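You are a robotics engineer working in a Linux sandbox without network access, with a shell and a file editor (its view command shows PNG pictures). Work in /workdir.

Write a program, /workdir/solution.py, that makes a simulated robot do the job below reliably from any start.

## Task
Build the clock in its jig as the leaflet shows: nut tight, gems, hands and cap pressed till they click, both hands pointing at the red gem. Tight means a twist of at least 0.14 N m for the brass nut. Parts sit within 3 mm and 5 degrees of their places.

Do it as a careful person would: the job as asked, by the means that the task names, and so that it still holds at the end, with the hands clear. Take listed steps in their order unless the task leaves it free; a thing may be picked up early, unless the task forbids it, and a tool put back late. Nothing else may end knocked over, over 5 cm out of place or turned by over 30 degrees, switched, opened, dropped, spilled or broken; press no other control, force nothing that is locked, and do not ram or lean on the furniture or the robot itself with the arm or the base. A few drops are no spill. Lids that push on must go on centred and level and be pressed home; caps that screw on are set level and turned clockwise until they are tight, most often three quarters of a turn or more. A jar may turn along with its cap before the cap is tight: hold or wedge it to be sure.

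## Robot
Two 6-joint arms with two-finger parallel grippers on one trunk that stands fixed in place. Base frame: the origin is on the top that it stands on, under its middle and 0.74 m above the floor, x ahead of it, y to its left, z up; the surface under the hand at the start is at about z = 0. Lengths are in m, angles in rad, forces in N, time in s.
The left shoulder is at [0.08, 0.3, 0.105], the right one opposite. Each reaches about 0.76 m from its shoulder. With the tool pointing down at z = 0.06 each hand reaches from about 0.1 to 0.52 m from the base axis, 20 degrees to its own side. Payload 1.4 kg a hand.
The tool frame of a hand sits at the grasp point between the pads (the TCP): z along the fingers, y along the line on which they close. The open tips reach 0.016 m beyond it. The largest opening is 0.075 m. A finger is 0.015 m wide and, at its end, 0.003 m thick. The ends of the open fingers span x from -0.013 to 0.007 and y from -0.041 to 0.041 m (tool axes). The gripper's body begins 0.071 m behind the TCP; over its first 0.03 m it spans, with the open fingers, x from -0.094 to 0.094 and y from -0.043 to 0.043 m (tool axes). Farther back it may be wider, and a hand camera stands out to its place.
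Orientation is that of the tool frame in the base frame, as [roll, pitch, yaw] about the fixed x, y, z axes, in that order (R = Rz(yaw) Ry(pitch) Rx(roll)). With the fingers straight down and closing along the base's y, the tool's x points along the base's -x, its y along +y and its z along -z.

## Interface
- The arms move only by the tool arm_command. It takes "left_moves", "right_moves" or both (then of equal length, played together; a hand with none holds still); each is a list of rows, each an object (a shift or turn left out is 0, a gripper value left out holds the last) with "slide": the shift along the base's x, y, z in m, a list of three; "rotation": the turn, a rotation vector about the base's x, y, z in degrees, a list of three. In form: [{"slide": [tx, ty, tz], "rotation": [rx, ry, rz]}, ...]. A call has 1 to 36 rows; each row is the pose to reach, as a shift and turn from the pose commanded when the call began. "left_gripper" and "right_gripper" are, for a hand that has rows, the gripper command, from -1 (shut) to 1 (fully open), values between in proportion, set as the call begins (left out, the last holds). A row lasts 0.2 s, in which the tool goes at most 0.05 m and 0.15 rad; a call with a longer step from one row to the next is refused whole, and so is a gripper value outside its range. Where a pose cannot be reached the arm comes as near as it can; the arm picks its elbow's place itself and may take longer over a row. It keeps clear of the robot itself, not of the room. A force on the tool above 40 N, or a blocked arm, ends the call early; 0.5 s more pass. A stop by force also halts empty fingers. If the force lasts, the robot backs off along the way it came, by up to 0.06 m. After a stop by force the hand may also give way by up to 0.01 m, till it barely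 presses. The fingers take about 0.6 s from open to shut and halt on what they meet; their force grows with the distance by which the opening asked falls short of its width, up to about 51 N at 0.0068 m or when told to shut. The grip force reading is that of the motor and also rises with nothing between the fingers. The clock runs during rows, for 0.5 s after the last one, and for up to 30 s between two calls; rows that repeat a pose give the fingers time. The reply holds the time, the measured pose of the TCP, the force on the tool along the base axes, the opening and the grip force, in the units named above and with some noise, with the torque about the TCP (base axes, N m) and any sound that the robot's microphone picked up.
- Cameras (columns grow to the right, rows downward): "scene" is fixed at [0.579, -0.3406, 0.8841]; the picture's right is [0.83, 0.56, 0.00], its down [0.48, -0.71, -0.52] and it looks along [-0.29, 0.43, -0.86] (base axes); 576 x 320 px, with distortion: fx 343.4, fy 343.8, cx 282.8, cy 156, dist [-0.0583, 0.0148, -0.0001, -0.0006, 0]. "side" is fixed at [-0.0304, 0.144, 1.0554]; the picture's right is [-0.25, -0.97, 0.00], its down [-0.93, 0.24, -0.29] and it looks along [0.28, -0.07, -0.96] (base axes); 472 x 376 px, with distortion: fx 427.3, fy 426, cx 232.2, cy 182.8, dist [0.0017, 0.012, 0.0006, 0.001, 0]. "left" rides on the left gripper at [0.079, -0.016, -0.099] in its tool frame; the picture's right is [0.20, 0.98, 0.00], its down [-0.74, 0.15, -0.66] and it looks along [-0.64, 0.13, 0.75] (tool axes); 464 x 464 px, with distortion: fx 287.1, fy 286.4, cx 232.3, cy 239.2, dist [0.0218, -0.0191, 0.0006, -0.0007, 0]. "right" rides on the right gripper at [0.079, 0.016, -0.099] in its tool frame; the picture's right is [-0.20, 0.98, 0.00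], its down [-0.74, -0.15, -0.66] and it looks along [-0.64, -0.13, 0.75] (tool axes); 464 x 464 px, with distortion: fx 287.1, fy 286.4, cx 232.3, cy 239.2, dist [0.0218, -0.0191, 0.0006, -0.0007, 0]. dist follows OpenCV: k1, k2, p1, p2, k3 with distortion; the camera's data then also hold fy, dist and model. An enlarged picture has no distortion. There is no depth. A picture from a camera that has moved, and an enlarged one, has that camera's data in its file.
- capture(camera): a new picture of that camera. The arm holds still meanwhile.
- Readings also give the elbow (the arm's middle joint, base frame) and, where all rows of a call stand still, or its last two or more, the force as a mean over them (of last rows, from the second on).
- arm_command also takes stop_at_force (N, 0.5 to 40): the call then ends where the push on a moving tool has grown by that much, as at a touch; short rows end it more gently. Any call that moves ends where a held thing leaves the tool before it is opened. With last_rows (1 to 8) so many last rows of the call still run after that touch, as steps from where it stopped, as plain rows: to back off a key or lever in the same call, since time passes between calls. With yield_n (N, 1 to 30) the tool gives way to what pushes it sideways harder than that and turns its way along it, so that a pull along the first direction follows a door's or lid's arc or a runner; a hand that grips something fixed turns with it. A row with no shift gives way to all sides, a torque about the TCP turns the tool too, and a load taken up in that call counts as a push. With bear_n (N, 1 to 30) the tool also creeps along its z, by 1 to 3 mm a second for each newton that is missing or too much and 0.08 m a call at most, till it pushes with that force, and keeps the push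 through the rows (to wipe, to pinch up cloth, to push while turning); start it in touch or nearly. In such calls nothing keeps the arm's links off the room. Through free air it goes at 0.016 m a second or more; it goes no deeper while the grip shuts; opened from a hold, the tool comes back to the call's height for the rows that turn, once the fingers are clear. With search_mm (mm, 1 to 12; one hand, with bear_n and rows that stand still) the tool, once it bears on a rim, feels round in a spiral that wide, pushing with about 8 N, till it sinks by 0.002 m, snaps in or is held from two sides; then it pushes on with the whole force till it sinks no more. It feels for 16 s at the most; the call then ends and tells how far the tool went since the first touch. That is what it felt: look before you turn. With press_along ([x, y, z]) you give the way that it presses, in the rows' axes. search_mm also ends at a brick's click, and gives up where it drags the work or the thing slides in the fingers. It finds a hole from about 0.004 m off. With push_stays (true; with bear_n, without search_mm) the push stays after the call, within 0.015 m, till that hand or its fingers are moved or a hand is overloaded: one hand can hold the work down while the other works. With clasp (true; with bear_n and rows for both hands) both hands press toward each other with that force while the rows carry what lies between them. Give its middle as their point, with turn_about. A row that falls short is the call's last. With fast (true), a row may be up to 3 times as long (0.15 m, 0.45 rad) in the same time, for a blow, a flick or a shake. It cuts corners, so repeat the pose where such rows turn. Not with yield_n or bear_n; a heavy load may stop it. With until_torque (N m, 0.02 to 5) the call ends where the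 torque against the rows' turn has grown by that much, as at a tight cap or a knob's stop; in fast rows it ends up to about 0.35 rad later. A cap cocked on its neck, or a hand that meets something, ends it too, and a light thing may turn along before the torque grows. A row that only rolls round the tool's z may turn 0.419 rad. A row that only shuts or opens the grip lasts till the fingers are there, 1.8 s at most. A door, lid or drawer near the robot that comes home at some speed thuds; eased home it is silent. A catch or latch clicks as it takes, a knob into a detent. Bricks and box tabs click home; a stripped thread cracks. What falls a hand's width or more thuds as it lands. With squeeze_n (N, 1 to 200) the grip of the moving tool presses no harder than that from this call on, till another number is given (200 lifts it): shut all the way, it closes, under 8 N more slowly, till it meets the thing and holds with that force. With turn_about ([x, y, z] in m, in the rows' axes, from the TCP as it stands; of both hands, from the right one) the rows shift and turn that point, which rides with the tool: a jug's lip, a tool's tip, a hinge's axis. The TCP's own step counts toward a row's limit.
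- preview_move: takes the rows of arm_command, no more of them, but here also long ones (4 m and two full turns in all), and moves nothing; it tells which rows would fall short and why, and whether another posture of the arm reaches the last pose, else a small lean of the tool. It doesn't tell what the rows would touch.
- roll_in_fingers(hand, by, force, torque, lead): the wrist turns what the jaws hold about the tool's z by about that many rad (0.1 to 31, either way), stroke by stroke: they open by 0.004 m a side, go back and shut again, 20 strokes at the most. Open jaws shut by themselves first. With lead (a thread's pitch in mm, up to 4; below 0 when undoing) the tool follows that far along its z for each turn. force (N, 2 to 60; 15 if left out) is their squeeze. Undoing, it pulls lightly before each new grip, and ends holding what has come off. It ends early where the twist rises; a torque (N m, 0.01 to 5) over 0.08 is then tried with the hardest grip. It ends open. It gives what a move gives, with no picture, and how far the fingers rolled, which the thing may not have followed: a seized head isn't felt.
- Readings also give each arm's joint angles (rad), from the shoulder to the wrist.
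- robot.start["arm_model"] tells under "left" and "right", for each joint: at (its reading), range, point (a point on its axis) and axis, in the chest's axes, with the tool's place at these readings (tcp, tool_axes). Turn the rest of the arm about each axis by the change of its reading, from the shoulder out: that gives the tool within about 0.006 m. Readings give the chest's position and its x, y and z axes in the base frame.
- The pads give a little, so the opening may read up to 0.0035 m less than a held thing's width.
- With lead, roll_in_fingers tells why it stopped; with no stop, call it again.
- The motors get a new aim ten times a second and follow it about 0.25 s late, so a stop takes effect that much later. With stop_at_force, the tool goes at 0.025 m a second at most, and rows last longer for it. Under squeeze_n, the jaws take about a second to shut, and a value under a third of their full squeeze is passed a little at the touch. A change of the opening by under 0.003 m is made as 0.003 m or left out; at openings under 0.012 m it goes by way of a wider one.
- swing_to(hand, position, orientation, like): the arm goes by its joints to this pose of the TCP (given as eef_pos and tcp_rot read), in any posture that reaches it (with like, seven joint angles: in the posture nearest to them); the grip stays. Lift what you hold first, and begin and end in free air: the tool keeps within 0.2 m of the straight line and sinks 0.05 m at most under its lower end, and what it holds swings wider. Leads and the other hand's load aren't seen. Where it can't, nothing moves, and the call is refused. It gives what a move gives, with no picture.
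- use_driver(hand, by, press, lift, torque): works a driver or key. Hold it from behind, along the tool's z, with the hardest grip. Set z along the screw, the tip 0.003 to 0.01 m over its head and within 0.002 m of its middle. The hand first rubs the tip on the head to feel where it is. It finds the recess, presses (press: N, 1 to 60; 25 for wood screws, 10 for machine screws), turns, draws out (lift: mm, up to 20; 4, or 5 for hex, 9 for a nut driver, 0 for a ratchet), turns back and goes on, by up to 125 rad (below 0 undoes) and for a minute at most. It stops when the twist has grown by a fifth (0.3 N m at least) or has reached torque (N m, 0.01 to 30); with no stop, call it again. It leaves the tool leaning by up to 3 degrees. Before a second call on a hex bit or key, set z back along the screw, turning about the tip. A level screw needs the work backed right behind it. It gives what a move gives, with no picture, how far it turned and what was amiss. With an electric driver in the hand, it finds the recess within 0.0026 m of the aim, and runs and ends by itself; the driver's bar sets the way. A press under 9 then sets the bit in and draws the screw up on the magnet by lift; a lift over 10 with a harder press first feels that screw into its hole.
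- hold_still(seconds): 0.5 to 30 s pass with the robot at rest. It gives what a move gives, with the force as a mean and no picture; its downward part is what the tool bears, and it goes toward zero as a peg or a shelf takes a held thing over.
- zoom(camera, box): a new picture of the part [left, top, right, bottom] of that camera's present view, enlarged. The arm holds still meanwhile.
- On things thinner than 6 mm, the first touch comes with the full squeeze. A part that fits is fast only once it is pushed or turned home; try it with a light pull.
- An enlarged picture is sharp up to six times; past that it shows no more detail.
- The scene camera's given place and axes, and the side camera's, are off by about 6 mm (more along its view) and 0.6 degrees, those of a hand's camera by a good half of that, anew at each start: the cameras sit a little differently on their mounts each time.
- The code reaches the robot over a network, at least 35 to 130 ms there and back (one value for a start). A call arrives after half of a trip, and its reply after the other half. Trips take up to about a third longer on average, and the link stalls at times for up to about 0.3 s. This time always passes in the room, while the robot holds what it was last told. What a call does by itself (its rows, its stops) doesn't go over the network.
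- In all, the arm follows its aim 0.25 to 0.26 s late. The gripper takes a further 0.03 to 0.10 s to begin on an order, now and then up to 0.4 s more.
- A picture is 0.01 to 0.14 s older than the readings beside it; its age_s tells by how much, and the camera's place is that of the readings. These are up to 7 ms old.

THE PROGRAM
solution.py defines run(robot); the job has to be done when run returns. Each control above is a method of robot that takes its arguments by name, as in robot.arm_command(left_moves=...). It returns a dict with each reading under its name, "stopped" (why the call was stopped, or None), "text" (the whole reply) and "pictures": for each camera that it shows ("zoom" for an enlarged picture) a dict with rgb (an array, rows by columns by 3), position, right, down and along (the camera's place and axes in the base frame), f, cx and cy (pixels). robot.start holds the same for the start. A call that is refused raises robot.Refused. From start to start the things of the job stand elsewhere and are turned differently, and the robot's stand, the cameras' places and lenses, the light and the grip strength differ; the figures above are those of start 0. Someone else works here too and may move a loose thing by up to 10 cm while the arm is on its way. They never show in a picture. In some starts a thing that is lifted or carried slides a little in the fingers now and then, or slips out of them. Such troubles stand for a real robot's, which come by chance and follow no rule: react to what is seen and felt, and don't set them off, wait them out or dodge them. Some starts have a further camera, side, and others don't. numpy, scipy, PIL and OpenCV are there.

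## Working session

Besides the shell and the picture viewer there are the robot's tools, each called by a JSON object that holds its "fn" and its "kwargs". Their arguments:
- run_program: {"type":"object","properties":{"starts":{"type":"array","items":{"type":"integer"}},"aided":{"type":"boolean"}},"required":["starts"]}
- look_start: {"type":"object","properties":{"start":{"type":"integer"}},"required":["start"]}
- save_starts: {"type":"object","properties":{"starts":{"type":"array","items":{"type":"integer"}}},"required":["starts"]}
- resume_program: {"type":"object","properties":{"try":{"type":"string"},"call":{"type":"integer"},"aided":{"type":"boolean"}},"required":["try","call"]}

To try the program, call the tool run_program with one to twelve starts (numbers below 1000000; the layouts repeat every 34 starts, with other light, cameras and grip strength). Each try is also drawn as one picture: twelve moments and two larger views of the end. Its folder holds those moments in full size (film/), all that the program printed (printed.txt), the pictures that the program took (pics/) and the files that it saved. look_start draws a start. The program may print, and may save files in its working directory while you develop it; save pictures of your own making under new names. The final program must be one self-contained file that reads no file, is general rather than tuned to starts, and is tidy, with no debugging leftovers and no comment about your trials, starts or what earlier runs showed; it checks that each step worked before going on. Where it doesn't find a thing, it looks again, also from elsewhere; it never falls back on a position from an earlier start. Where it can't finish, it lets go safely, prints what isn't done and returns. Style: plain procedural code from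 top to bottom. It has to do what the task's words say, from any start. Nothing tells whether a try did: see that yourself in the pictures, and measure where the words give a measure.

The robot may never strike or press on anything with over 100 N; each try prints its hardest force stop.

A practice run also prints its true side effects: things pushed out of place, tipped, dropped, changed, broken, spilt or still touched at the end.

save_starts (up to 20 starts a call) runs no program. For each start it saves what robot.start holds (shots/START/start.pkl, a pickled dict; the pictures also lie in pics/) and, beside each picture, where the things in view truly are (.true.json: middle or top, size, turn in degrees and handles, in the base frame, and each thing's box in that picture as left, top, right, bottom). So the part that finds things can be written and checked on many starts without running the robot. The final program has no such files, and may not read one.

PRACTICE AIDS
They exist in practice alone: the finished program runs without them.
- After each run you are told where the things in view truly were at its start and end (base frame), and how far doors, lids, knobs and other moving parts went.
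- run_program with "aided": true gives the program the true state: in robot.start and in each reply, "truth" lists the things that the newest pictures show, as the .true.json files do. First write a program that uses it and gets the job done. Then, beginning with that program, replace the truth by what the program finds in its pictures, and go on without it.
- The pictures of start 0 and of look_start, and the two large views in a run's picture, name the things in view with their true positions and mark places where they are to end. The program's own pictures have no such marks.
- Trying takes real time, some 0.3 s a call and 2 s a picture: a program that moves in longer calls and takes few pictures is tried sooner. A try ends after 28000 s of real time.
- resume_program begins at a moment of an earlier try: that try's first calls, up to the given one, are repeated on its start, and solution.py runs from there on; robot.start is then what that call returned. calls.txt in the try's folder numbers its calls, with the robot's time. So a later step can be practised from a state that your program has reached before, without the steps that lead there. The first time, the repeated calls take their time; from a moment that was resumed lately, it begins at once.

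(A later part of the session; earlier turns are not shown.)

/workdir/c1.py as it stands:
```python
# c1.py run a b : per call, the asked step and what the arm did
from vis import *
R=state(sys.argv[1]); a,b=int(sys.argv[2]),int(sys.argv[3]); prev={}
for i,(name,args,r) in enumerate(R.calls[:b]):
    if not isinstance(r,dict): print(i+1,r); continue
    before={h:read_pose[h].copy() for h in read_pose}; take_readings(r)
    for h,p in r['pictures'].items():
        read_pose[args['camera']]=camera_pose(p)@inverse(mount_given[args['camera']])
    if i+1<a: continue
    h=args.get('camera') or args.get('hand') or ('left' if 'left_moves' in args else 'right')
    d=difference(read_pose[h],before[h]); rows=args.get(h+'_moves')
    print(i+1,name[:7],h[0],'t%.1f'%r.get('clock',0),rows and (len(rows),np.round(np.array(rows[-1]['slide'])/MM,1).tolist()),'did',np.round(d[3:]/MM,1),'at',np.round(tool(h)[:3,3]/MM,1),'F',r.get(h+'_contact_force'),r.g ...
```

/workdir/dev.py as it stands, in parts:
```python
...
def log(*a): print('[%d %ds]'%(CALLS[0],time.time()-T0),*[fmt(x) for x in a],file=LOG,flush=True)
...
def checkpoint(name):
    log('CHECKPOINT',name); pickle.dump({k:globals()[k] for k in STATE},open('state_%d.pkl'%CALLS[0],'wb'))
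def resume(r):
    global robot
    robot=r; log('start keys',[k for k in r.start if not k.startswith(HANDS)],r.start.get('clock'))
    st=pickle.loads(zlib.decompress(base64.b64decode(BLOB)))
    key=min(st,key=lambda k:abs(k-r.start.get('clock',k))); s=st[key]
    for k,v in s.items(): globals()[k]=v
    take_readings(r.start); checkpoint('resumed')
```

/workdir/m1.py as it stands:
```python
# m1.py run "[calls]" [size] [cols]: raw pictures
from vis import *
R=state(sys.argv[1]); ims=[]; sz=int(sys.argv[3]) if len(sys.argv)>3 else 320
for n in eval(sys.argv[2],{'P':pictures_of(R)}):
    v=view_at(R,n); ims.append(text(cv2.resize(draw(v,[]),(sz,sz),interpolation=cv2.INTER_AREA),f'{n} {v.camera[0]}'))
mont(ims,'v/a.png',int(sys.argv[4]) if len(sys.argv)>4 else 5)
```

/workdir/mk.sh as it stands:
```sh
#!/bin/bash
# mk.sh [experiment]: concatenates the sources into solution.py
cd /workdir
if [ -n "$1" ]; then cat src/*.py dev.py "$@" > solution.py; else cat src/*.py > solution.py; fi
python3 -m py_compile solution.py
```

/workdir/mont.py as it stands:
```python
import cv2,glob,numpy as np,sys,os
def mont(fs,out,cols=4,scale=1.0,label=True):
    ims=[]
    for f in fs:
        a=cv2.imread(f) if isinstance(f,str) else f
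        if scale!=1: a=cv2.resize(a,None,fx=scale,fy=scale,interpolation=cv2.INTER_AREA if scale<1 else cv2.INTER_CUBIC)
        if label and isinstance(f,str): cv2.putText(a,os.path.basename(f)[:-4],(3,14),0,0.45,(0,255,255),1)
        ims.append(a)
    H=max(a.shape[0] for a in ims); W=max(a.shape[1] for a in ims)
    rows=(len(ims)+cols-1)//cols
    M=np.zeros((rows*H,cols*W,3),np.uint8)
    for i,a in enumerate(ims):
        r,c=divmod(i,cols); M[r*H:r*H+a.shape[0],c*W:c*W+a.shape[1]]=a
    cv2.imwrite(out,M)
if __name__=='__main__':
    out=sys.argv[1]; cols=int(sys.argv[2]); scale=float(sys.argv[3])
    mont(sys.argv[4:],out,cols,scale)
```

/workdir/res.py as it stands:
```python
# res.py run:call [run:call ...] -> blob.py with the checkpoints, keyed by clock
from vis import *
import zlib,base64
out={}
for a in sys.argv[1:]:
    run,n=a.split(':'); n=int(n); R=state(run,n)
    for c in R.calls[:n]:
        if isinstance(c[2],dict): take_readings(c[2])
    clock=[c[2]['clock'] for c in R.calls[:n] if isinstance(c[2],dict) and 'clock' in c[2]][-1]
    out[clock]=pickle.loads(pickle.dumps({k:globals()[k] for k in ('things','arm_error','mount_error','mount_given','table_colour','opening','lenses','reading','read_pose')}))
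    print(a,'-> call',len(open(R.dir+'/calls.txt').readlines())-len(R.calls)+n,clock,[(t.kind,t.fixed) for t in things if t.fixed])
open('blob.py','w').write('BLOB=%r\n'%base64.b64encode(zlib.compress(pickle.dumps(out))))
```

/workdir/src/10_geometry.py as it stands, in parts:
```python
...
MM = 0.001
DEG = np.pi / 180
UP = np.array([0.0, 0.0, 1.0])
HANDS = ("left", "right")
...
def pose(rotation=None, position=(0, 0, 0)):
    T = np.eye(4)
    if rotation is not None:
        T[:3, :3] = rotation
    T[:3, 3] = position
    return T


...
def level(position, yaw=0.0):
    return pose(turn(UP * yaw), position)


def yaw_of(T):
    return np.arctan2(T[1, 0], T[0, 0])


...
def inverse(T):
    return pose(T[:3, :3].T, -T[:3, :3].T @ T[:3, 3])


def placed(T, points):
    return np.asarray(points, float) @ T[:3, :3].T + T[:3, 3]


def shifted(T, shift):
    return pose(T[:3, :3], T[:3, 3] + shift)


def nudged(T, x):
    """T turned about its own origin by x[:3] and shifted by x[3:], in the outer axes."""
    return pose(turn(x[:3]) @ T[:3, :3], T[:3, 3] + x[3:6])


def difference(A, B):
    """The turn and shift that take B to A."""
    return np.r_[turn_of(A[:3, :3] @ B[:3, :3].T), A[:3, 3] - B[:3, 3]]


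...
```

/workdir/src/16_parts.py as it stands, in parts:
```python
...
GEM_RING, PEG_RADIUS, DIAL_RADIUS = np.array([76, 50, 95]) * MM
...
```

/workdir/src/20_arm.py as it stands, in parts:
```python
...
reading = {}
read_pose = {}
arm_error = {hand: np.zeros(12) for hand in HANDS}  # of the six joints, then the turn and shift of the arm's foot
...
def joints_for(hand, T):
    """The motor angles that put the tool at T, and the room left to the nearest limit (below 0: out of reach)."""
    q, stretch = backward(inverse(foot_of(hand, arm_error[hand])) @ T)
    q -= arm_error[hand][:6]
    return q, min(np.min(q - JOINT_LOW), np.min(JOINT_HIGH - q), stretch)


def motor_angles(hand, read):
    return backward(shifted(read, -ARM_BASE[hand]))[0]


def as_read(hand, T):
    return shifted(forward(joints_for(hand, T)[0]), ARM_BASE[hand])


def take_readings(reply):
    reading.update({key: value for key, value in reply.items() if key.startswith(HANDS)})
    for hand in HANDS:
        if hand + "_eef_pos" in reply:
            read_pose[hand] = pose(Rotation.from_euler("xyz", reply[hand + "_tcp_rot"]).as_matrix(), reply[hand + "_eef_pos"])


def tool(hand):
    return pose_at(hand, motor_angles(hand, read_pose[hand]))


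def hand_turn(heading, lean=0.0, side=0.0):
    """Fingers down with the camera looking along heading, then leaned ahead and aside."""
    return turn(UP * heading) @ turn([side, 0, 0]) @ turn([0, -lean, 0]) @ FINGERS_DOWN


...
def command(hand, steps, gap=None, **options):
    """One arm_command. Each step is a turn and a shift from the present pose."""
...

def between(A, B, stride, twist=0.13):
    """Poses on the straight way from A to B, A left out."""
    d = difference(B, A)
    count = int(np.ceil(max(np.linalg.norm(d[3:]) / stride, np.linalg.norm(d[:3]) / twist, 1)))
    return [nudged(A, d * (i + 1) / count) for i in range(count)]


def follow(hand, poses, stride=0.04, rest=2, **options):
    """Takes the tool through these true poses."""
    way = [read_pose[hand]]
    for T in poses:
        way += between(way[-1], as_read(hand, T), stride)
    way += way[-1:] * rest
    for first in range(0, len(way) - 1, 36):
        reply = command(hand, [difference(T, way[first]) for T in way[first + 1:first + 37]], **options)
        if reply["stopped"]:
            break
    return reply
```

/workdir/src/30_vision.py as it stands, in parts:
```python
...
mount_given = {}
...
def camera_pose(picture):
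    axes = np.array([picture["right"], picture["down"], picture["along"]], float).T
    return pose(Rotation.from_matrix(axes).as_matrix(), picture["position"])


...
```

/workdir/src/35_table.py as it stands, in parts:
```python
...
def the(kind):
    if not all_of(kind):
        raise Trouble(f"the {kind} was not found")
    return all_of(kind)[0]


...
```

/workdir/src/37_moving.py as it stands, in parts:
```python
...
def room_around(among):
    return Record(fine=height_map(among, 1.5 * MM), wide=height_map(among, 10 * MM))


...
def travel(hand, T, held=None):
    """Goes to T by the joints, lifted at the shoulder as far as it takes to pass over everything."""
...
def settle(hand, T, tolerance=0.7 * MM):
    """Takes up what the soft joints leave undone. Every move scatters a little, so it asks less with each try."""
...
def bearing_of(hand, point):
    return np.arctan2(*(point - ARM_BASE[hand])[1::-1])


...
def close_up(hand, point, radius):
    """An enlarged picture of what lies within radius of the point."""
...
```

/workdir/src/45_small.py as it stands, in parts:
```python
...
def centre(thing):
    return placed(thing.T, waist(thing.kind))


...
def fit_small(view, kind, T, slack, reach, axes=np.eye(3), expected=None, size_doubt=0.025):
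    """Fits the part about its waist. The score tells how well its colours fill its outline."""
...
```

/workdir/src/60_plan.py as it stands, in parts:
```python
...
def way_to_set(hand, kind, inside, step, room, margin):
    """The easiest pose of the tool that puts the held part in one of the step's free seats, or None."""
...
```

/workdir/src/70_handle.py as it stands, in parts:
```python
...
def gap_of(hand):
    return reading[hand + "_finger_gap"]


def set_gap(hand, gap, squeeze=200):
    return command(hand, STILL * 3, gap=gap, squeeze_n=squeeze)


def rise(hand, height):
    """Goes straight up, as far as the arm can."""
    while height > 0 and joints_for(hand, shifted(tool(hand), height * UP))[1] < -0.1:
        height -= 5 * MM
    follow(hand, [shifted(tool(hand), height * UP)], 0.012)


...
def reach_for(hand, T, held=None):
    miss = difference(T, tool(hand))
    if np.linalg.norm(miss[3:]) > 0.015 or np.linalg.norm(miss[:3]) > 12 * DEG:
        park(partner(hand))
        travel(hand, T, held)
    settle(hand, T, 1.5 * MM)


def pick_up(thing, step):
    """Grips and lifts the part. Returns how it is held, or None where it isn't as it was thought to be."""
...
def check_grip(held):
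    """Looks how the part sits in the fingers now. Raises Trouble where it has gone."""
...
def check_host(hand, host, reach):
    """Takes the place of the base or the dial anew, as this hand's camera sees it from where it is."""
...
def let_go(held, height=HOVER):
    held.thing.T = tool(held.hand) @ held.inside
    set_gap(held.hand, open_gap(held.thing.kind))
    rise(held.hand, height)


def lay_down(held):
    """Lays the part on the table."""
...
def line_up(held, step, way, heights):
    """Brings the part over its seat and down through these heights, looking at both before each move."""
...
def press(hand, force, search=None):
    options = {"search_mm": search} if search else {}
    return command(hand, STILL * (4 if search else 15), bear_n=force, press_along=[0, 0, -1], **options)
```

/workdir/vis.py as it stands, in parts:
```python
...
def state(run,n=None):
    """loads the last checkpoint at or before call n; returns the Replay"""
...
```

View /workdir/v/a.png

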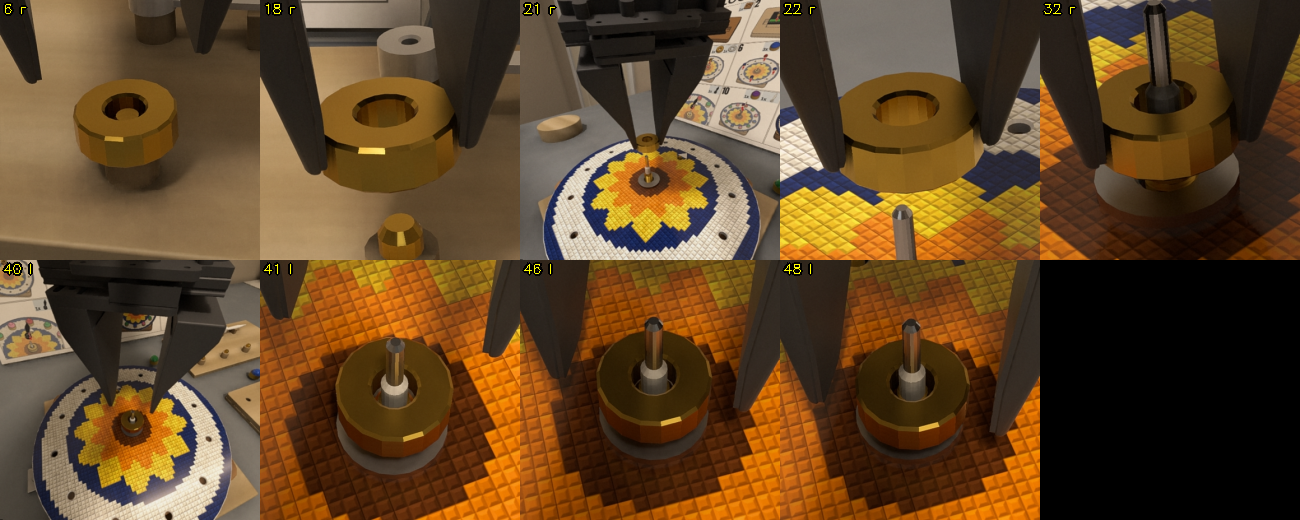

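```bash
cd /workdir && cat > exp.py <<'EOF'
def run(r):
    resume(r)
    base,dial,nut=the('base'),the('dial'),the('nut'); hand='left'
    starts=[dial.T@level(z*MM*UP) for z in (6,8,10,12,14)]
    def see():
        v=close_up(hand,centre(nut),0.025)
        f=max((fit_small(v,'nut',T,[1*DEG]*3+[0.5*MM,0.5*MM,4*MM],1.5*MM) for T in starts),key=lambda f:f.quality); log('nut',inverse(dial.T)@f.T,f.quality); nut.T=f.T
    axis=placed(dial.T,[0,0,0.0085+0.016])
    over=lambda a: pose(hand_turn(bearing_of(hand,axis)+a),axis)
    way=[over(a*DEG) for a in range(100,-101,-10)]
    log([round(joints_for(hand,T)[1],2) for T in way])
    set_gap(hand,0.036); follow(hand,way[10::-1])
    for k in range(9):
        settle(hand,way[0],1.5*MM); log('start',inverse(dial.T)@tool(hand))
        set_gap(hand,0,20)
        r=follow(hand,way[1:],until_torque=0.1); log('end',inverse(dial.T)@tool(hand),reading['left_contact_force'],reading['left_wrist_torque'],r['clock'],gap_of(hand)/MM)
        if r['stopped']: break
        set_gap(hand,0.036); 
        if k%3==2: see()
        follow(hand,way[::-2],fast=True)
    checkpoint('run down'); see()
EOF
sed -i 's/way += between(way\[-1\], as_read(hand, T), stride)/way += between(way[-1], as_read(hand, T), stride, 0.38 if options.get("fast") else 0.13)/; s/def between(A, B, stride, twist=0.13)/def between(A, B, stride, twist)/' src/20_arm.py
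sed -i 's/range(100,-101,-10)/range(105,-106,-7)/; s/way\[10::-1\]/way[15::-1]/; s/way\[::-2\]/way[::-3]/' exp.py
python3 res.py 019_start0:48 && ./mk.sh blob.py exp.py
```

```text
019_start0:48 -> call 266 516.7 [('dial', True), ('rubber washer', True), ('nut', True), ('steel washer', True), ('movement', True)]
```

{"fn": "resume_program", "kwargs": {"try": "019_start0", "call": 266}}

```text
start 0: the program ran to its end; ended at 631 s after 35 calls; force stops 0; side effects: clock nut is still touched; picture: runs/020_start0/film.png
truly, at the start (base frame, m): clock movement middle [0.172, 0.071, 0.027], turned -88.0 degrees; rubber washer middle [0.422, -0.035, 0.02], turned -90.0 degrees; clock dial middle [0.325, 0.429, 0.032], turned -76.0 degrees; steel washer middle [0.422, -0.085, 0.019], turned -90.0 degrees; brass nut middle [0.422, -0.135, 0.022], turned -90.0 degrees; hour hand middle [0.482, -0.048, 0.022], turned 180.0 degrees; minute hand middle [0.482, -0.158, 0.022], turned -180.0 degrees; centre cap middle [0.407, -0.207, 0.014], turned -137.0 degrees; green gem middle [0.292, -0.085, 0.017], turned -90.0 degrees; pink gem middle [0.332, -0.125, 0.017], turned -90.0 degrees; blue gem middle [0.171, -0.041, 0.008], turned 39.0 degrees; green gem middle [0.365, -0.231, 0.008], turned 16.0 degrees; pink gem middle [0.319, -0.276, 0.008], turned -114.0 degrees; blue gem middle [0.332, -0.085, 0.017], turned -90.0 degrees; green gem middle [0.252, -0.125, 0.017], turned -90.0 degrees; pink gem middle [0.292, -0.045, 0.017], turned -90.0 degrees
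truly, at the end (base frame, m): clock movement middle [0.331, 0.13, 0.047], turned -89.0 degrees; clock dial middle [0.337, 0.13, 0.042], turned -89.0 degrees; steel washer middle [0.337, 0.13, 0.045], turned -71.0 degrees; brass nut middle [0.337, 0.13, 0.05], turned -48.0 degrees; hour hand middle [0.483, -0.048, 0.022], turned 179.0 degrees; minute hand middle [0.483, -0.158, 0.022], turned 180.0 degrees; centre cap middle [0.407, -0.207, 0.014], turned -137.0 degrees; green gem middle [0.292, -0.085, 0.017], turned -90.0 degrees; pink gem middle [0.332, -0.125, 0.017], turned -90.0 degrees; blue gem middle [0.171, -0.041, 0.008], turned 39.0 degrees; green gem middle [0.365, -0.231, 0.008], turned 16.0 degrees; pink gem middle [0.319, -0.276, 0.008], turned -114.0 degrees; blue gem middle [0.332, -0.085, 0.017], turned -90.0 degrees; green gem middle [0.252, -0.125, 0.017], turned -90.0 degrees; pink gem middle [0.292, -0.045, 0.017], turned -90.0 degrees; blue gem middle [0.368, -0.1, 0.009], turned -63.0 degrees
```

```bash
cd /workdir && cat runs/020_start0/log.txt | cut -c1-420; python3 m1.py 020_start0 "P[-10:]" 260 5
```

```text
[0 256s] start keys ['stopped', 'text', 'clock', 'chest position', 'chest axes', '4.37 times; it has an f, cx and cy of its own', 'pictures', 'arm_model'] 517.4
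[0 256s] CHECKPOINT resumed
[0 256s] [np.float64(0.36), np.float64(0.48), np.float64(0.5), np.float64(0.5), np.float64(0.49), np.float64(0.49), np.float64(0.48), np.float64(0.48), np.float64(0.47), np.float64(0.47), np.float64(0.46), np.float64(0.46), np.float64(0.46), np.float64(0.46), np.float64(0.46), np.float64(0.45), np.float64(0.46), np.float64(0.46), np.float64(0.46), np.float64(0.46), np.float64(0.46), np.float64(0.47), np.float64(0.47)
[3 261s] start (-0.2 0.2 25.0 y-107.2 t179.8)
[5 289s] end (-0.0 -3.0 24.3 y44.3 t179.9) [1.2, -1.7, 1.7] [-0.08, -0.02, 0.05] 535.1 19.8
[7 296s] start (-0.7 -0.3 25.3 y-108.7 t179.1)
[9 322s] end (1.6 -0.8 24.5 y43.8 t179.3) [2.0, -0.8, 2.0] [-0.01, 0.07, 0.05] 550.6 21.0
[11 329s] start (-0.8 -0.2 24.7 y-108.9 t179.5)
[13 358s] end (0.1 -1.0 24.1 y43.7 t179.2) [1.7, -2.1, -0.1] [-0.07, 0.01, 0.02] 566.5 20.6
[15 361s] nut (0.3 0.1 8.2 y0.7 t3.2) 0.52
[17 366s] start (-0.3 -0.3 24.0 y-107.4 t179.8)
[19 394s] end (1.6 0.1 23.8 y44.1 t179.0) [0.3, -0.9, 0.4] [-0.06, -0.04, 0.07] 583.7 20.9
[22 400s] start (0.2 0.1 24.8 y-107.0 t179.8)
[24 424s] end (0.5 -0.5 24.1 y44.0 t179.4) [2.2, -1.8, 1.6] [-0.14, -0.06, 0.04] 599.3 19.8
[27 430s] start (-0.1 -0.1 24.2 y-107.3 t179.8)
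[29 452s] end (0.6 -0.9 23.9 y43.9 t179.0) [1.8, -1.6, 0.1] [-0.1, -0.06, 0.04] 614.8 21.0
[31 454s] nut (0.4 -0.1 4.2 y-0.4 t1.5) 0.54
[32 460s] start (-0.3 -0.6 25.6 y-108.9 t179.2)
[34 491s]   > arm_command {'until_torque': 0.1} {'stopped': 'stopped in row 28 (left hand): the torque grew by the amount asked; the commanded pose is now the measured one', 'stopped in row 28 (left hand)': 'the torque grew by the amount asked; the commanded pose is now the measured one'}
[34 491s] end (1.5 -0.5 24.6 y64.1 t179.7) [-1.5, 1.9, 0.2] [-0.02, -0.09, -0.1] 630.8 19.7
[34 491s] CHECKPOINT run down
[35 492s] nut (0.7 -0.3 5.8 y0.3 t1.1) 0.54
```

```bash
cd /workdir && cat > exp.py <<'EOF'
def run(r):
    resume(r)
    base,dial,nut=the('base'),the('dial'),the('nut'); hand='left'
    axis=placed(dial.T,[0,0,0.0085+0.016])
    over=lambda a: pose(hand_turn(bearing_of(hand,axis)+a*DEG),axis)
    set_gap(hand,0.036); follow(hand,[over(a) for a in range(-80,81,20)],fast=True); settle(hand,over(80),1.5*MM)
    set_gap(hand,0)
    for a in range(75,-20,-5):
        r=follow(hand,[over(a)],rest=3); log(a,(yaw_of(tool(hand))-yaw_of(over(80)))/DEG,reading['left_wrist_torque'],gap_of(hand)/MM,reading['left_grasp_force'])
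        if a%15==0: close_up(hand,centre(nut),0.025)
        if reading['left_wrist_torque'][2]<-0.9: break
EOF
python3 res.py 020_start0:34 && ./mk.sh blob.py exp.py
```

```text
020_start0:34 -> call 300 630.8 [('dial', True), ('rubber washer', True), ('nut', True), ('steel washer', True), ('movement', True)]
```

{"fn": "resume_program", "kwargs": {"try": "020_start0", "call": 300}}

```text
start 0: the program ran to its end; ended at 664 s after 30 calls; force stops 0; side effects: clock nut is still touched; picture: runs/021_start0/film.png
truly, at the start (base frame, m): clock movement middle [0.172, 0.071, 0.027], turned -88.0 degrees; rubber washer middle [0.422, -0.035, 0.02], turned -90.0 degrees; clock dial middle [0.325, 0.429, 0.032], turned -76.0 degrees; steel washer middle [0.422, -0.085, 0.019], turned -90.0 degrees; brass nut middle [0.422, -0.135, 0.022], turned -90.0 degrees; hour hand middle [0.482, -0.048, 0.022], turned 180.0 degrees; minute hand middle [0.482, -0.158, 0.022], turned -180.0 degrees; centre cap middle [0.407, -0.207, 0.014], turned -137.0 degrees; green gem middle [0.292, -0.085, 0.017], turned -90.0 degrees; pink gem middle [0.332, -0.125, 0.017], turned -90.0 degrees; blue gem middle [0.171, -0.041, 0.008], turned 39.0 degrees; green gem middle [0.365, -0.231, 0.008], turned 16.0 degrees; pink gem middle [0.319, -0.276, 0.008], turned -114.0 degrees; blue gem middle [0.332, -0.085, 0.017], turned -90.0 degrees; green gem middle [0.252, -0.125, 0.017], turned -90.0 degrees; pink gem middle [0.292, -0.045, 0.017], turned -90.0 degrees
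truly, at the end (base frame, m): clock movement middle [0.331, 0.13, 0.047], turned -92.0 degrees; clock dial middle [0.337, 0.13, 0.042], turned -92.0 degrees; steel washer middle [0.337, 0.13, 0.045], turned -74.0 degrees; brass nut middle [0.337, 0.13, 0.05], turned -103.0 degrees; hour hand middle [0.483, -0.048, 0.022], turned 179.0 degrees; minute hand middle [0.483, -0.158, 0.022], turned 180.0 degrees; centre cap middle [0.407, -0.207, 0.014], turned -137.0 degrees; green gem middle [0.292, -0.085, 0.017], turned -90.0 degrees; pink gem middle [0.332, -0.125, 0.017], turned -90.0 degrees; blue gem middle [0.171, -0.041, 0.008], turned 39.0 degrees; green gem middle [0.365, -0.231, 0.008], turned 16.0 degrees; pink gem middle [0.319, -0.276, 0.008], turned -114.0 degrees; blue gem middle [0.332, -0.085, 0.017], turned -90.0 degrees; green gem middle [0.252, -0.125, 0.017], turned -90.0 degrees; pink gem middle [0.292, -0.045, 0.017], turned -90.0 degrees; blue gem middle [0.368, -0.1, 0.009], turned -63.0 degrees
```

```bash
cd /workdir && cat runs/021_start0/log.txt | cut -c1-220; python3 - <<'EOF'
from vis import *
R=state('020_start0')
print([ (i+1,c[2]['left_wrist_torque'][2]) for i,c in enumerate(R.calls) if 'left_wrist_torque' in c[2]][-14:])
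EOF
```

```text
[0 243s] start keys ['stopped', 'text', 'clock', 'chest position', 'chest axes', 'stopped in row 28 (left hand)', 'pictures', 'arm_model'] 630.8
[0 243s] CHECKPOINT resumed
[5 253s] 75 -3.09 [-0.05, 0.0, 0.13] 20.6 50.8
[7 256s] 70 -9.81 [-0.01, 0.01, 0.19] 20.6 50.7
[8 259s] 65 -14.45 [0.07, 0.15, 0.21] 20.6 51.1
[9 262s] 60 -20.22 [-0.14, -0.01, 0.25] 20.6 50.9
[11 266s] 55 -24.3 [0.05, 0.07, 0.32] 20.6 51.3
[12 269s] 50 -30.08 [-0.07, 0.02, 0.37] 20.7 51.0
[13 272s] 45 -34.77 [-0.12, 0.05, 0.4] 20.7 50.8
[15 276s] 40 -39.89 [0.0, 0.01, 0.37] 20.7 50.9
[16 279s] 35 -45.66 [-0.08, 0.01, 0.27] 20.7 50.9
[17 283s] 30 309.86 [0.08, 0.01, 0.17] 20.6 50.9
[19 287s] 25 303.86 [-0.07, -0.01, 0.04] 20.1 51.4
[20 290s] 20 299.24 [-0.14, -0.01, 0.0] 19.6 50.8
[21 294s] 15 296.26 [0.01, -0.04, 0.17] 19.4 50.7
[23 299s] 10 291.8 [-0.02, 0.07, 0.47] 19.4 50.9
[24 302s] 5 285.8 [0.01, -0.02, 0.54] 19.4 51.1
[25 305s] 0 280.08 [-0.01, -0.05, 0.61] 19.5 50.9
[27 309s] -5 275.62 [0.06, -0.14, 0.67] 19.6 50.8
[28 313s] -10 269.21 [-0.02, 0.0, 0.62] 20.0 51.2
[29 317s] -15 264.52 [-0.03, -0.01, 0.53] 20.4 50.6
[(20, 0.03), (21, -0.05), (22, -0.01), (23, -0.02), (24, 0.04), (25, 0.03), (26, -0.04), (27, -0.03), (28, -0.04), (29, 0.04), (30, 0.01), (32, -0.03), (33, -0.04), (34, -0.1)]
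```

```bash
cd /workdir
cat > exp.py <<'EOF'
def run(r):
    resume(r)
    base,dial,nut=the('base'),the('dial'),the('nut'); hand='left'
    axis=placed(dial.T,[0,0,0.0085+0.016])
    over=lambda a: pose(hand_turn(bearing_of(hand,axis)+a*DEG),axis)
    set_gap(hand,0.036); follow(hand,[over(a) for a in range(-80,81,20)],fast=True); settle(hand,over(80),1.5*MM)
    set_gap(hand,0); follow(hand,[over(a) for a in range(75,-20,-5)],until_torque=0.25); log(inverse(over(80))@tool(hand))
    set_gap(hand,0.036); rise(hand,0.04); nut.T=dial.T@level(0.006*UP); checkpoint('tight')
    for kind,seats,entry in (('red gem',[level([GEM_RING,0,0.004])],0.004),('hour hand',[level(0.014*UP)],0.0205),('minute hand',[level(0.022*UP)],0.0125),('cap',[level(0.030*UP)],0.0045)):
        step=Record(host=dial,seats=seats,entry=entry)
        for k in range(3):
            held=pick_up(the(kind),step); check_grip(held)
            if held.direct: break
            lay_down(held)
        room=room_around([t for t in things if t is not held.thing and (not t.fixed or t is dial)])
        way=way_to_set(held.hand,kind,held.inside,step,room,0.01)
        reach_for(held.hand,shifted(way.T,(entry+0.010)*UP),held)
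        seat=line_up(held,step,way,[entry+0.003]); checkpoint(kind+' over'); check_host(held.hand,dial,2*MM); check_grip(held)
        r=press(held.hand,25,3); log(placed(inverse(seat),(tool(held.hand)@held.inside)[:3,3])/MM,reading[held.hand+'_contact_force']); check_grip(held)
        let_go(held,0.03); held.thing.fixed=True; close_up(held.hand,seat[:3,3],0.03); checkpoint(kind+' on')
EOF
python3 res.py 020_start0:34 && ./mk.sh blob.py exp.py
```

```text
020_start0:34 -> call 300 630.8 [('dial', True), ('rubber washer', True), ('nut', True), ('steel washer', True), ('movement', True)]
```

{"fn": "resume_program", "kwargs": {"try": "020_start0", "call": 300}}

```text
start 0: the program crashed; ended at 668 s after 23 calls; force stops 0; side effects: none; picture: runs/022_start0/film.png
truly, at the start (base frame, m): clock movement middle [0.172, 0.071, 0.027], turned -88.0 degrees; rubber washer middle [0.422, -0.035, 0.02], turned -90.0 degrees; clock dial middle [0.325, 0.429, 0.032], turned -76.0 degrees; steel washer middle [0.422, -0.085, 0.019], turned -90.0 degrees; brass nut middle [0.422, -0.135, 0.022], turned -90.0 degrees; hour hand middle [0.482, -0.048, 0.022], turned 180.0 degrees; minute hand middle [0.482, -0.158, 0.022], turned -180.0 degrees; centre cap middle [0.407, -0.207, 0.014], turned -137.0 degrees; green gem middle [0.292, -0.085, 0.017], turned -90.0 degrees; pink gem middle [0.332, -0.125, 0.017], turned -90.0 degrees; blue gem middle [0.171, -0.041, 0.008], turned 39.0 degrees; green gem middle [0.365, -0.231, 0.008], turned 16.0 degrees; pink gem middle [0.319, -0.276, 0.008], turned -114.0 degrees; blue gem middle [0.332, -0.085, 0.017], turned -90.0 degrees; green gem middle [0.252, -0.125, 0.017], turned -90.0 degrees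; pink gem middle [0.292, -0.045, 0.017], turned -90.0 degrees
truly, at the end (base frame, m): clock movement middle [0.331, 0.13, 0.047], turned -90.0 degrees; clock dial middle [0.337, 0.13, 0.042], turned -90.0 degrees; steel washer middle [0.337, 0.13, 0.045], turned -72.0 degrees; brass nut middle [0.337, 0.13, 0.05], turned -72.0 degrees; hour hand middle [0.483, -0.048, 0.022], turned 179.0 degrees; minute hand middle [0.483, -0.158, 0.022], turned 180.0 degrees; centre cap middle [0.407, -0.207, 0.014], turned -137.0 degrees; green gem middle [0.292, -0.085, 0.017], turned -90.0 degrees; pink gem middle [0.332, -0.125, 0.017], turned -90.0 degrees; blue gem middle [0.171, -0.041, 0.008], turned 39.0 degrees; green gem middle [0.365, -0.231, 0.008], turned 16.0 degrees; pink gem middle [0.319, -0.276, 0.008], turned -114.0 degrees; blue gem middle [0.332, -0.085, 0.017], turned -90.0 degrees; green gem middle [0.252, -0.125, 0.017], turned -90.0 degrees; pink gem middle [0.292, -0.045, 0.017], turned -90.0 degrees; blue gem middle [0.368, -0.1, 0.009], turned -63.0 degrees
Traceback (most recent call last):
  File "solution.py", line 1504, in run
    held=pick_up(the(kind),step); check_grip(held)
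  File "solution.py", line 1328, in pick_up
    rise(hand, HOVER)
    ~~~~^^^^^^^^^^^^^
  File "solution.py", line 1257, in rise
    follow(hand, [shifted(tool(hand), height * UP)], 0.012)
    ~~~~~~^^^^^^^^^^^^^^^^^^^^^^^^^^^^^^^^^^^^^^^^^^^^^^^^^
  File "solution.py", line 297, in follow
    reply = command(hand, [difference(T, way[first]) for T in way[first + 1:first + 37]], **options)
  File "solution.py", line 279, in command
    raise Trouble(reply["stopped"])
<run_path>.Trouble: stopped in row 4 (left hand): the held thing left the tool; the commanded pose is now the measured one
```

```bash
cd /workdir && cat runs/022_start0/log.txt | cut -c1-330; python3 m1.py 022_start0 "P[-30:]" 220 6
```

```text
[0 32s] start keys ['stopped', 'text', 'clock', 'chest position', 'chest axes', 'stopped in row 28 (left hand)', 'pictures', 'arm_model'] 630.8
[0 32s] CHECKPOINT resumed
[5 47s]   > arm_command {'until_torque': 0.25} {'stopped': 'stopped in row 6 (left hand): the torque grew by the amount asked; the commanded pose is now the measured one', 'stopped in row 6 (left hand)': 'the torque grew by the amount asked; the commanded pose is now the measured one'}
[5 47s] (1.5 -0.9 0.0 y23.4 t0.2)
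[7 50s] CHECKPOINT tight
[7 51s] plan red gem (259.7 -221.4 3.6 y-2.7 t0.1) left (258.6 -217.0 21.9 y105.2 t150.0) lean 30.0 direct True 0.71
[14 59s] inspect red gem (262.3 -221.2 4.3 y1.8 t2.0) q 0.7 s 0.83 moved [2.5, 0.3, 0.7]
[21 65s] at grasp r[1.0, 0.5, -0.0] s[-1.4, 4.2, -6.4]
[22 66s] gap 13.2 51.3 r[1.2, 0.6, -0.1] s[-1.6, 4.0, -6.5]
[23 67s]   > arm_command {} {'stopped': 'stopped in row 4 (left hand): the held thing left the tool; the commanded pose is now the measured one', 'stopped in row 4 (left hand)': 'the held thing left the tool; the commanded pose is now the measured one'}
```

```bash
cd /workdir && python3 c1.py 022_start0 9 23 q | cut -c1-230; python3 - <<'EOF'
from vis import *
R=state('022_start0')
for n in (17,18,19,20,21): 
    r=R.calls[n-1][2]; print(n,[k for k in r if not k.startswith(HANDS)], r.get('left_joint angles'))
print(arm_error['left']/DEG, arm_error['right']/DEG)
EOF
```

```text
9 arm_com l t650.9 (27, [-77.7, -356.7, -43.3]) did [ -78.6 -353.7  -38.9] at [ 257.6 -214.1   48.4] F [-1.0, 2.8, 0.3]   q [-1.2   0.83  0.96  0.75 -0.05 -0.07]
10 arm_com l t652.1 (3, [0.9, -3.0, -4.4]) did [ 3.  -7.6 -3. ] at [ 260.7 -221.6   45.1] F [-1.3, 5.5, -1.2]   q [-1.2   0.87  0.92  0.75 -0.05 -0.08]
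11 arm_com l t653.2 (3, [-2.1, 4.6, -1.4]) did [-3.6  7.4 -8.5] at [ 257.1 -213.9   37.1] F [1.8, -4.9, 0.3]   q [-1.21  0.86  0.96  0.75 -0.05 -0.08]
12 arm_com l t654.4 (3, [1.5, -2.8, 7.1]) did [ 2.7 -5.2  8.8] at [ 259.8 -219.4   45.5] F [-0.9, 0.7, -0.7]   q [-1.2   0.86  0.93  0.75 -0.06 -0.09]
13 arm_com l t655.6 (3, [-1.2, 2.4, -1.7]) did [-0.9  1.9 -0.1] at [ 258.8 -217.5   45.5] F [0.6, 2.0, -2.5]   q [-1.2   0.85  0.94  0.75 -0.06 -0.09]
14 zoom l t0.0 None did [-0.7  1.   0. ] at [ 258.2 -216.5   45.5] F None   q [-1.2   0.84  0.95  0.75 -0.06 -0.08]
15 arm_com l t657.6 (4, [2.2, -0.1, -10.6]) did [  0.3   1.4 -13.6] at [ 258.6 -214.8   31.6] F [1.8, -3.7, 1.0]   q [-1.21  0.82  1.06  0.65 -0.01 -0.02]
16 arm_com l t658.7 (3, [1.9, -1.5, 3.1]) did [ 2.1 -1.   2. ] at [ 260.7 -215.8   33.5] F [0.6, -2.5, -0.4]   q [-1.21  0.81  1.07  0.63 -0.   -0.  ]
17 arm_com l t660.1 (4, [-0.3, -0.8, -10.9]) did [-0.2 -1.9 -6.2] at [ 260.7 -217.6   27.1] F [1.3, -2.5, 1.0]   q [-1.21  0.81  1.09  0.6  -0.    0.  ]
18 arm_com l t661.3 (3, [-0.1, 1.1, -4.7]) did [-0.5  0.4 -5.3] at [ 260.2 -217.1   21.8] F [1.1, -1.8, 1.0]   q [-1.21  0.81  1.11  0.58 -0.    0.  ]
19 arm_com l t662.5 (3, [0.4, 0.7, 0.6]) did [ 1.4 -1.   1.6] at [ 261.6 -218.1   23.3] F [-1.2, 2.8, -0.8]   q [-1.21  0.81  1.11  0.58 -0.    0.  ]
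20 arm_com l t663.6 (3, [-1.0, 1.7, -1.0]) did [-0.2  2.   0.1] at [ 261.3 -216.1   23.6] F [-1.6, 3.3, -0.7]   q [-1.21  0.81  1.11  0.59 -0.    0.  ]
21 arm_com l t664.6 (2, [0.8, -3.6, 4.9]) did [ 0.5 -4.3  5.6] at [ 261.9 -220.6   28.9] F [-2.2, 4.1, -1.2]   q [-1.21  0.81  1.09  0.59 -0.    0.  ]
22 arm_com l t666.0 (3, [0.0, 0.0, 0.0]) did [0.2 0.2 0.1] at [ 262.1 -220.4   28.9] F [0.4, -2.7, 4.9]  {'squeeze_n': 200, 'left_gripper': -1.0} q [-1.21  0.81  1.1   0.58  0.    0.  ]
23 arm_com l t667.5 (4, [0.2, 0.6, 22.0]) did [ 0.4  0.6 16.7] at [ 262.3 -220.3   45.7] F [-0.4, 1.6, -1.9] stopped in row 4 (left hand): the held thing left the tool; the commanded pose is now the measured one  q [-1.21  0.81  1
17 ['stopped', 'text', 'clock', 'chest position', 'chest axes', 'pictures'] [1.211, 0.813, 0.0, 1.096, 0.595, 1.571, 0.002]
18 ['stopped', 'text', 'clock', 'chest position', 'chest axes', 'pictures'] [1.211, 0.813, 0.0, 1.117, 0.576, 1.571, 0.002]
19 ['stopped', 'text', 'clock', 'chest position', 'chest axes', 'pictures'] [1.21, 0.813, 0.0, 1.112, 0.574, 1.571, 0.002]
20 ['stopped', 'text', 'clock', 'chest position', 'chest axes', 'pictures'] [1.21, 0.813, 0.0, 1.108, 0.586, 1.569, 0.002]
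21 ['stopped', 'text', 'clock', 'chest position', 'chest axes', 'pictures'] [1.211, 0.813, 0.0, 1.091, 0.586, 1.571, 0.002]
[ 0.9   1.41  0.14  2.83 -1.36 -0.53  0.16 -1.01  0.    0.02  0.12  0.08] [ 0.56  1.69 -0.59  2.25  0.45  0.27  0.32 -0.82  0.   -0.02 -0.12  0.02]
```

```bash
cd /workdir && cat > j1.py <<'EOF'
from vis import *
def series(run,hand):
    R=state(run); cmd=None; out=[]
    take_readings(R.start)
    for i,(name,args,r) in enumerate(R.calls):
        if not isinstance(r,dict): continue
        rows=args.get(hand+'_moves'); before=read_pose[hand].copy(); take_readings(r)
        if name=='zoom' or name=='capture':
            if args['camera']==hand and cmd is not None:
                p=list(r['pictures'].values())[0]; read_pose[hand]=camera_pose(p)@inverse(mount_given[hand])
                out.append((i+1,'pic',np.zeros(6),motor_angles(hand,read_pose[hand])-motor_angles(hand,cmd)))
            continue
        if not rows: continue
        if cmd is None: cmd=before
        new=nudged(cmd,np.r_[np.array(rows[-1]['rotation'])*DEG,rows[-1]['slide']])
        dq=motor_angles(hand,new)-motor_angles(hand,cmd); cmd=new
        if r['stopped'] or 'bear_n' in args: cmd=read_pose[hand].copy(); out.append((i+1,'reset',dq*0,dq*0)); continue
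        out.append((i+1,len(rows),dq,motor_angles(hand,read_pose[hand])-motor_angles(hand,cmd)))
    return out
if __name__=='__main__':
    for n,k,dq,e in series(sys.argv[1],sys.argv[2])[int(sys.argv[3]):int(sys.argv[4])]: print(n,k,'dq',' '.join('%7.2f'%x for x in dq/DEG),'  err',' '.join('%6.2f'%x for x in e/DEG))
EOF
python3 j1.py 022_start0 left 4 30; python3 j1.py 018_start0 left 0 36
```

```text
5 reset dq   -0.00    0.00   -0.00    0.00   -0.00   -0.00   err  -0.00   0.00  -0.00   0.00  -0.00  -0.00
6 3 dq    0.00    0.00    0.00    0.00    0.00    0.00   err   0.05   0.03  -0.01   0.05  -0.05   0.58
7 6 dq    0.07   -1.27   -7.55    8.82    0.00   -0.07   err   0.14   0.16   0.36  -0.45  -0.06   0.55
8 3 dq    0.00    0.00    0.00    0.00    0.00    0.00   err   0.19   0.09   0.37  -0.35  -0.02   0.62
9 27 dq  -42.20   34.00  -38.44  -26.17   -3.59  -56.43   err   0.11  -1.09   1.40  -0.30   0.28   1.26
10 3 dq    0.01    1.13   -1.05   -0.01   -0.25   -0.56   err   0.12  -0.32  -0.00  -0.36   0.41   1.51
11 3 dq   -0.01   -0.78    1.46    0.02   -0.13   -0.24   err   0.07  -0.04   0.70  -0.30   0.48   1.70
12 3 dq    0.05   -0.27   -0.73   -0.04   -0.07   -0.20   err   0.17   0.27  -0.07  -0.27   0.18   1.53
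13 3 dq   -0.10   -0.33    0.80   -0.04    0.30    0.18   err   0.24   0.26  -0.36  -0.11  -0.07   1.36
14 pic dq    0.00    0.00    0.00    0.00    0.00    0.00   err   0.21  -0.15   0.38  -0.46  -0.03   1.45
15 4 dq   -0.32   -1.95    6.62   -6.64    3.06    4.84   err   0.18   0.27  -0.04   0.42  -0.68   0.18
16 3 dq    0.02   -0.39    0.37   -0.84    0.68    1.26   err   0.21   0.36  -0.03   0.50  -0.64   0.18
17 4 dq   -0.05    0.26    2.12   -2.57   -0.04    0.02   err   0.16   0.19  -0.68   0.99  -0.54   0.24
18 3 dq    0.05    0.19    0.61   -0.47   -0.10   -0.05   err   0.07   0.00  -0.08   0.26  -0.42   0.32
19 3 dq    0.09    0.18   -0.58    0.73   -0.12   -0.09   err   0.07  -0.11   0.15  -0.47  -0.28   0.42
20 3 dq   -0.01    0.12   -0.24    0.73   -0.14   -0.10   err   0.16  -0.32   0.31  -0.58  -0.24   0.55
21 2 dq   -0.14   -0.41    0.15   -0.99    0.39    0.19   err   0.18   0.12  -0.74   0.32  -0.57   0.28
22 3 dq    0.00    0.00    0.00    0.00    0.00    0.00   err   0.19  -0.16  -0.18  -0.20  -0.51   0.36
23 reset dq    0.00   -0.00   -0.00    0.00   -0.00   -0.00   err   0.00  -0.00  -0.00   0.00  -0.00  -0.00
1 3 dq    0.00    0.00    0.00    0.00    0.00    0.00   err  -0.04  -0.30   0.09  -0.14   0.05   0.03
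3 16 dq  -37.22   44.82  -60.41   -4.42    0.40  -15.33   err  -0.09  -0.73   0.60   0.33  -0.64   0.22
4 3 dq    0.09    0.20    0.24   -0.99    0.60   -0.23   err   0.05  -0.44  -0.05   0.84  -1.19  -0.13
5 pic dq    0.00    0.00    0.00    0.00    0.00    0.00   err   0.03  -0.79   0.58   0.49  -1.15  -0.02
6 4 dq    0.30   -0.97    4.59   -4.51   -0.92   -3.57   err   0.04   0.04   0.07   0.57  -0.33  -0.24
7 3 dq   -0.01   -0.74    0.30    0.10   -0.79    0.23   err   0.05   0.30  -0.36   0.58   0.13  -0.41
8 3 dq   -0.01   -0.26    0.43   -0.01   -0.46    0.17   err   0.11   0.38  -0.46   0.62  -0.08  -0.57
9 4 dq   -0.08   -0.17    2.99   -2.85    0.22    0.17   err   0.02   0.27  -0.40   0.75  -0.31  -0.75
10 3 dq    0.09    0.10   -0.05   -0.13    0.22    0.18   err   0.07   0.15  -0.35   0.78  -0.57  -1.00
11 3 dq    0.00    0.00    0.00    0.00    0.00    0.00   err   0.04   0.09  -0.33   0.70  -0.53  -0.92
12 4 dq    0.04    0.33   -5.61    5.28   -0.01   -0.03   err  -0.06  -0.17  -0.36   0.14  -0.42  -0.87
13 pic dq    0.00    0.00    0.00    0.00    0.00    0.00   err  -0.06  -0.62   0.42  -0.26  -0.50  -0.84
14 18 dq   14.94  -50.13   62.96  -11.19    2.01    5.22   err  -0.25  -0.30  -0.06   0.66  -0.72  -0.71
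15 3 dq    0.13   -0.31   -0.04   -0.46    0.28   -0.09   err  -0.24  -0.15  -0.07   0.53  -0.86  -0.71
16 pic dq    0.00    0.00    0.00    0.00    0.00    0.00   err  -0.20  -0.23  -0.03   0.53  -0.89  -0.64
17 pic dq    0.00    0.00    0.00    0.00    0.00    0.00   err  -0.20  -0.23  -0.03   0.53  -0.89  -0.64
18 3 dq   -0.32    0.42    0.99   -1.40    0.43    0.18   err   0.10  -0.44  -0.07   0.62  -1.28  -0.92
19 3 dq   -0.30    0.21    0.04   -0.09    0.39    0.28   err  -0.06  -0.56   0.07   0.46  -0.81  -1.09
20 3 dq    0.16    0.12   -0.14    0.17   -0.47    0.18   err   0.12  -0.38  -0.05   0.18  -0.53  -1.32
21 3 dq   -0.18   -0.17    0.12    0.27   -0.29    0.22   err  -0.03  -0.27  -0.20   0.00  -0.27  -1.09
22 3 dq    0.15   -0.11    0.16    0.17   -0.25   -0.23   err  -0.20  -0.25   0.04  -0.18  -0.03  -0.82
23 3 dq    0.17   -0.02   -0.24    0.19   -0.24   -0.26   err  -0.27  -0.20   0.09  -0.22   0.22  -0.55
24 pic dq    0.00    0.00    0.00    0.00    0.00    0.00   err  -0.28  -0.36   0.19  -0.19   0.19  -0.49
25 pic dq    0.00    0.00    0.00    0.00    0.00    0.00   err  -0.28  -0.35   0.19  -0.18   0.19  -0.49
26 4 dq   -0.21    1.10    2.86   -3.66   -0.24    0.31   err  -0.13  -0.63  -0.10   0.65   0.04  -0.87
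27 3 dq   -0.15    0.27    0.29   -0.83    0.14    0.39   err  -0.06  -0.33  -0.35   0.99   0.00  -1.13
28 3 dq   -0.07   -0.31    0.27   -0.35    0.05    0.26   err  -0.01  -0.04  -0.16   0.88  -0.15  -1.11
29 3 dq   -0.05   -0.29   -0.19    0.11    0.15   -0.02   err   0.10   0.07  -0.06   0.76  -0.28  -1.09
30 3 dq   -0.11   -0.10   -0.10    0.12    0.13   -0.02   err   0.03  -0.11   0.09   0.64  -0.36  -1.03
31 3 dq    0.07    0.17   -0.16    0.12    0.08   -0.06   err   0.18  -0.30   0.15   0.58  -0.49  -0.96
32 4 dq   -0.18    0.84    2.08   -2.72    0.14   -0.04   err   0.04  -0.65  -0.03   0.93  -0.52  -0.79
33 3 dq    0.13    0.34    0.19   -0.34    0.03   -0.17   err   0.01  -0.51  -0.09   1.06  -0.51  -0.70
34 pic dq    0.00    0.00    0.00    0.00    0.00    0.00   err  -0.00  -0.66   0.05   0.97  -0.56  -0.67
35 3 dq    0.00    0.00    0.00    0.00    0.00    0.00   err   0.15  -0.48  -0.01   0.88  -0.62  -0.72
36 6 dq    0.09   -1.72   -7.49    9.21   -0.03   -0.08   err   0.20  -0.31   0.25  -0.12  -0.63  -0.84
37 pic dq    0.00    0.00    0.00    0.00    0.00    0.00   err   0.09  -0.45   0.32  -0.05  -0.58  -0.65
```

```bash
cd /workdir && cat > exp.py <<'EOF'
def run(r):
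    resume(r); rng=np.random.default_rng(1); hand='left'
    for name,T in (('far',pose(hand_turn(-1.2,30*DEG),[0.258,-0.217,0.06])),('mid',pose(hand_turn(-0.5,0),[0.33,0.13,0.12]))):
        travel(hand,T)
        for rows,rest in ((1,2),(6,1),(6,5)):
            out=[]
            for k in range(14):
                G=shifted(T,rng.normal(size=3)*1.5*MM)
                d=difference(as_read(hand,G),read_pose[hand])
                command(hand,[d*(i+1)/rows for i in range(rows)]+[d]*rest)
                out.append(difference(G,tool(hand))[3:]/MM)
            out=np.array(out[2:]); log(name,rows,rest,'rms',np.sqrt((out**2).mean(0)),np.linalg.norm(out,axis=1))
EOF
python3 res.py 022_start0:7 && ./mk.sh blob.py exp.py
```

```text
022_start0:7 -> call 307 643.5 [('dial', True), ('rubber washer', True), ('nut', True), ('steel washer', True), ('movement', True)]
```

{"fn": "resume_program", "kwargs": {"try": "022_start0", "call": 307}}

```text
start 0: the program ran to its end; ended at 819 s after 86 calls; force stops 0; side effects: none; picture: runs/023_start0/film.png
truly, at the start (base frame, m): clock movement middle [0.172, 0.071, 0.027], turned -88.0 degrees; rubber washer middle [0.422, -0.035, 0.02], turned -90.0 degrees; clock dial middle [0.325, 0.429, 0.032], turned -76.0 degrees; steel washer middle [0.422, -0.085, 0.019], turned -90.0 degrees; brass nut middle [0.422, -0.135, 0.022], turned -90.0 degrees; hour hand middle [0.482, -0.048, 0.022], turned 180.0 degrees; minute hand middle [0.482, -0.158, 0.022], turned -180.0 degrees; centre cap middle [0.407, -0.207, 0.014], turned -137.0 degrees; green gem middle [0.292, -0.085, 0.017], turned -90.0 degrees; pink gem middle [0.332, -0.125, 0.017], turned -90.0 degrees; blue gem middle [0.171, -0.041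, 0.008], turned 39.0 degrees; green gem middle [0.365, -0.231, 0.008], turned 16.0 degrees; pink gem middle [0.319, -0.276, 0.008], turned -114.0 degrees; blue gem middle [0.332, -0.085, 0.017], turned -90.0 degrees; green gem middle [0.252, -0.125, 0.017], turned -90.0 degrees; pink gem middle [0.292, -0.045, 0.017], turned -90.0 degrees
truly, at the end (base frame, m): clock movement middle [0.331, 0.13, 0.047], turned -90.0 degrees; clock dial middle [0.337, 0.13, 0.042], turned -90.0 degrees; steel washer middle [0.337, 0.13, 0.045], turned -72.0 degrees; brass nut middle [0.337, 0.13, 0.05], turned -72.0 degrees; hour hand middle [0.483, -0.048, 0.022], turned 179.0 degrees; minute hand middle [0.483, -0.158, 0.022], turned 180.0 degrees; centre cap middle [0.407, -0.207, 0.014], turned -137.0 degrees; green gem middle [0.292, -0.085, 0.017], turned -90.0 degrees; pink gem middle [0.332, -0.125, 0.017], turned -90.0 degrees; blue gem middle [0.171, -0.041, 0.008], turned 39.0 degrees; green gem middle [0.365, -0.231, 0.008], turned 16.0 degrees; pink gem middle [0.319, -0.276, 0.008], turned -114.0 degrees; blue gem middle [0.332, -0.085, 0.017], turned -90.0 degrees; green gem middle [0.252, -0.125, 0.017], turned -90.0 degrees; pink gem middle [0.292, -0.045, 0.017], turned -90.0 degrees; blue gem middle [0.368, -0.1, 0.009], turned -63.0 degrees
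```

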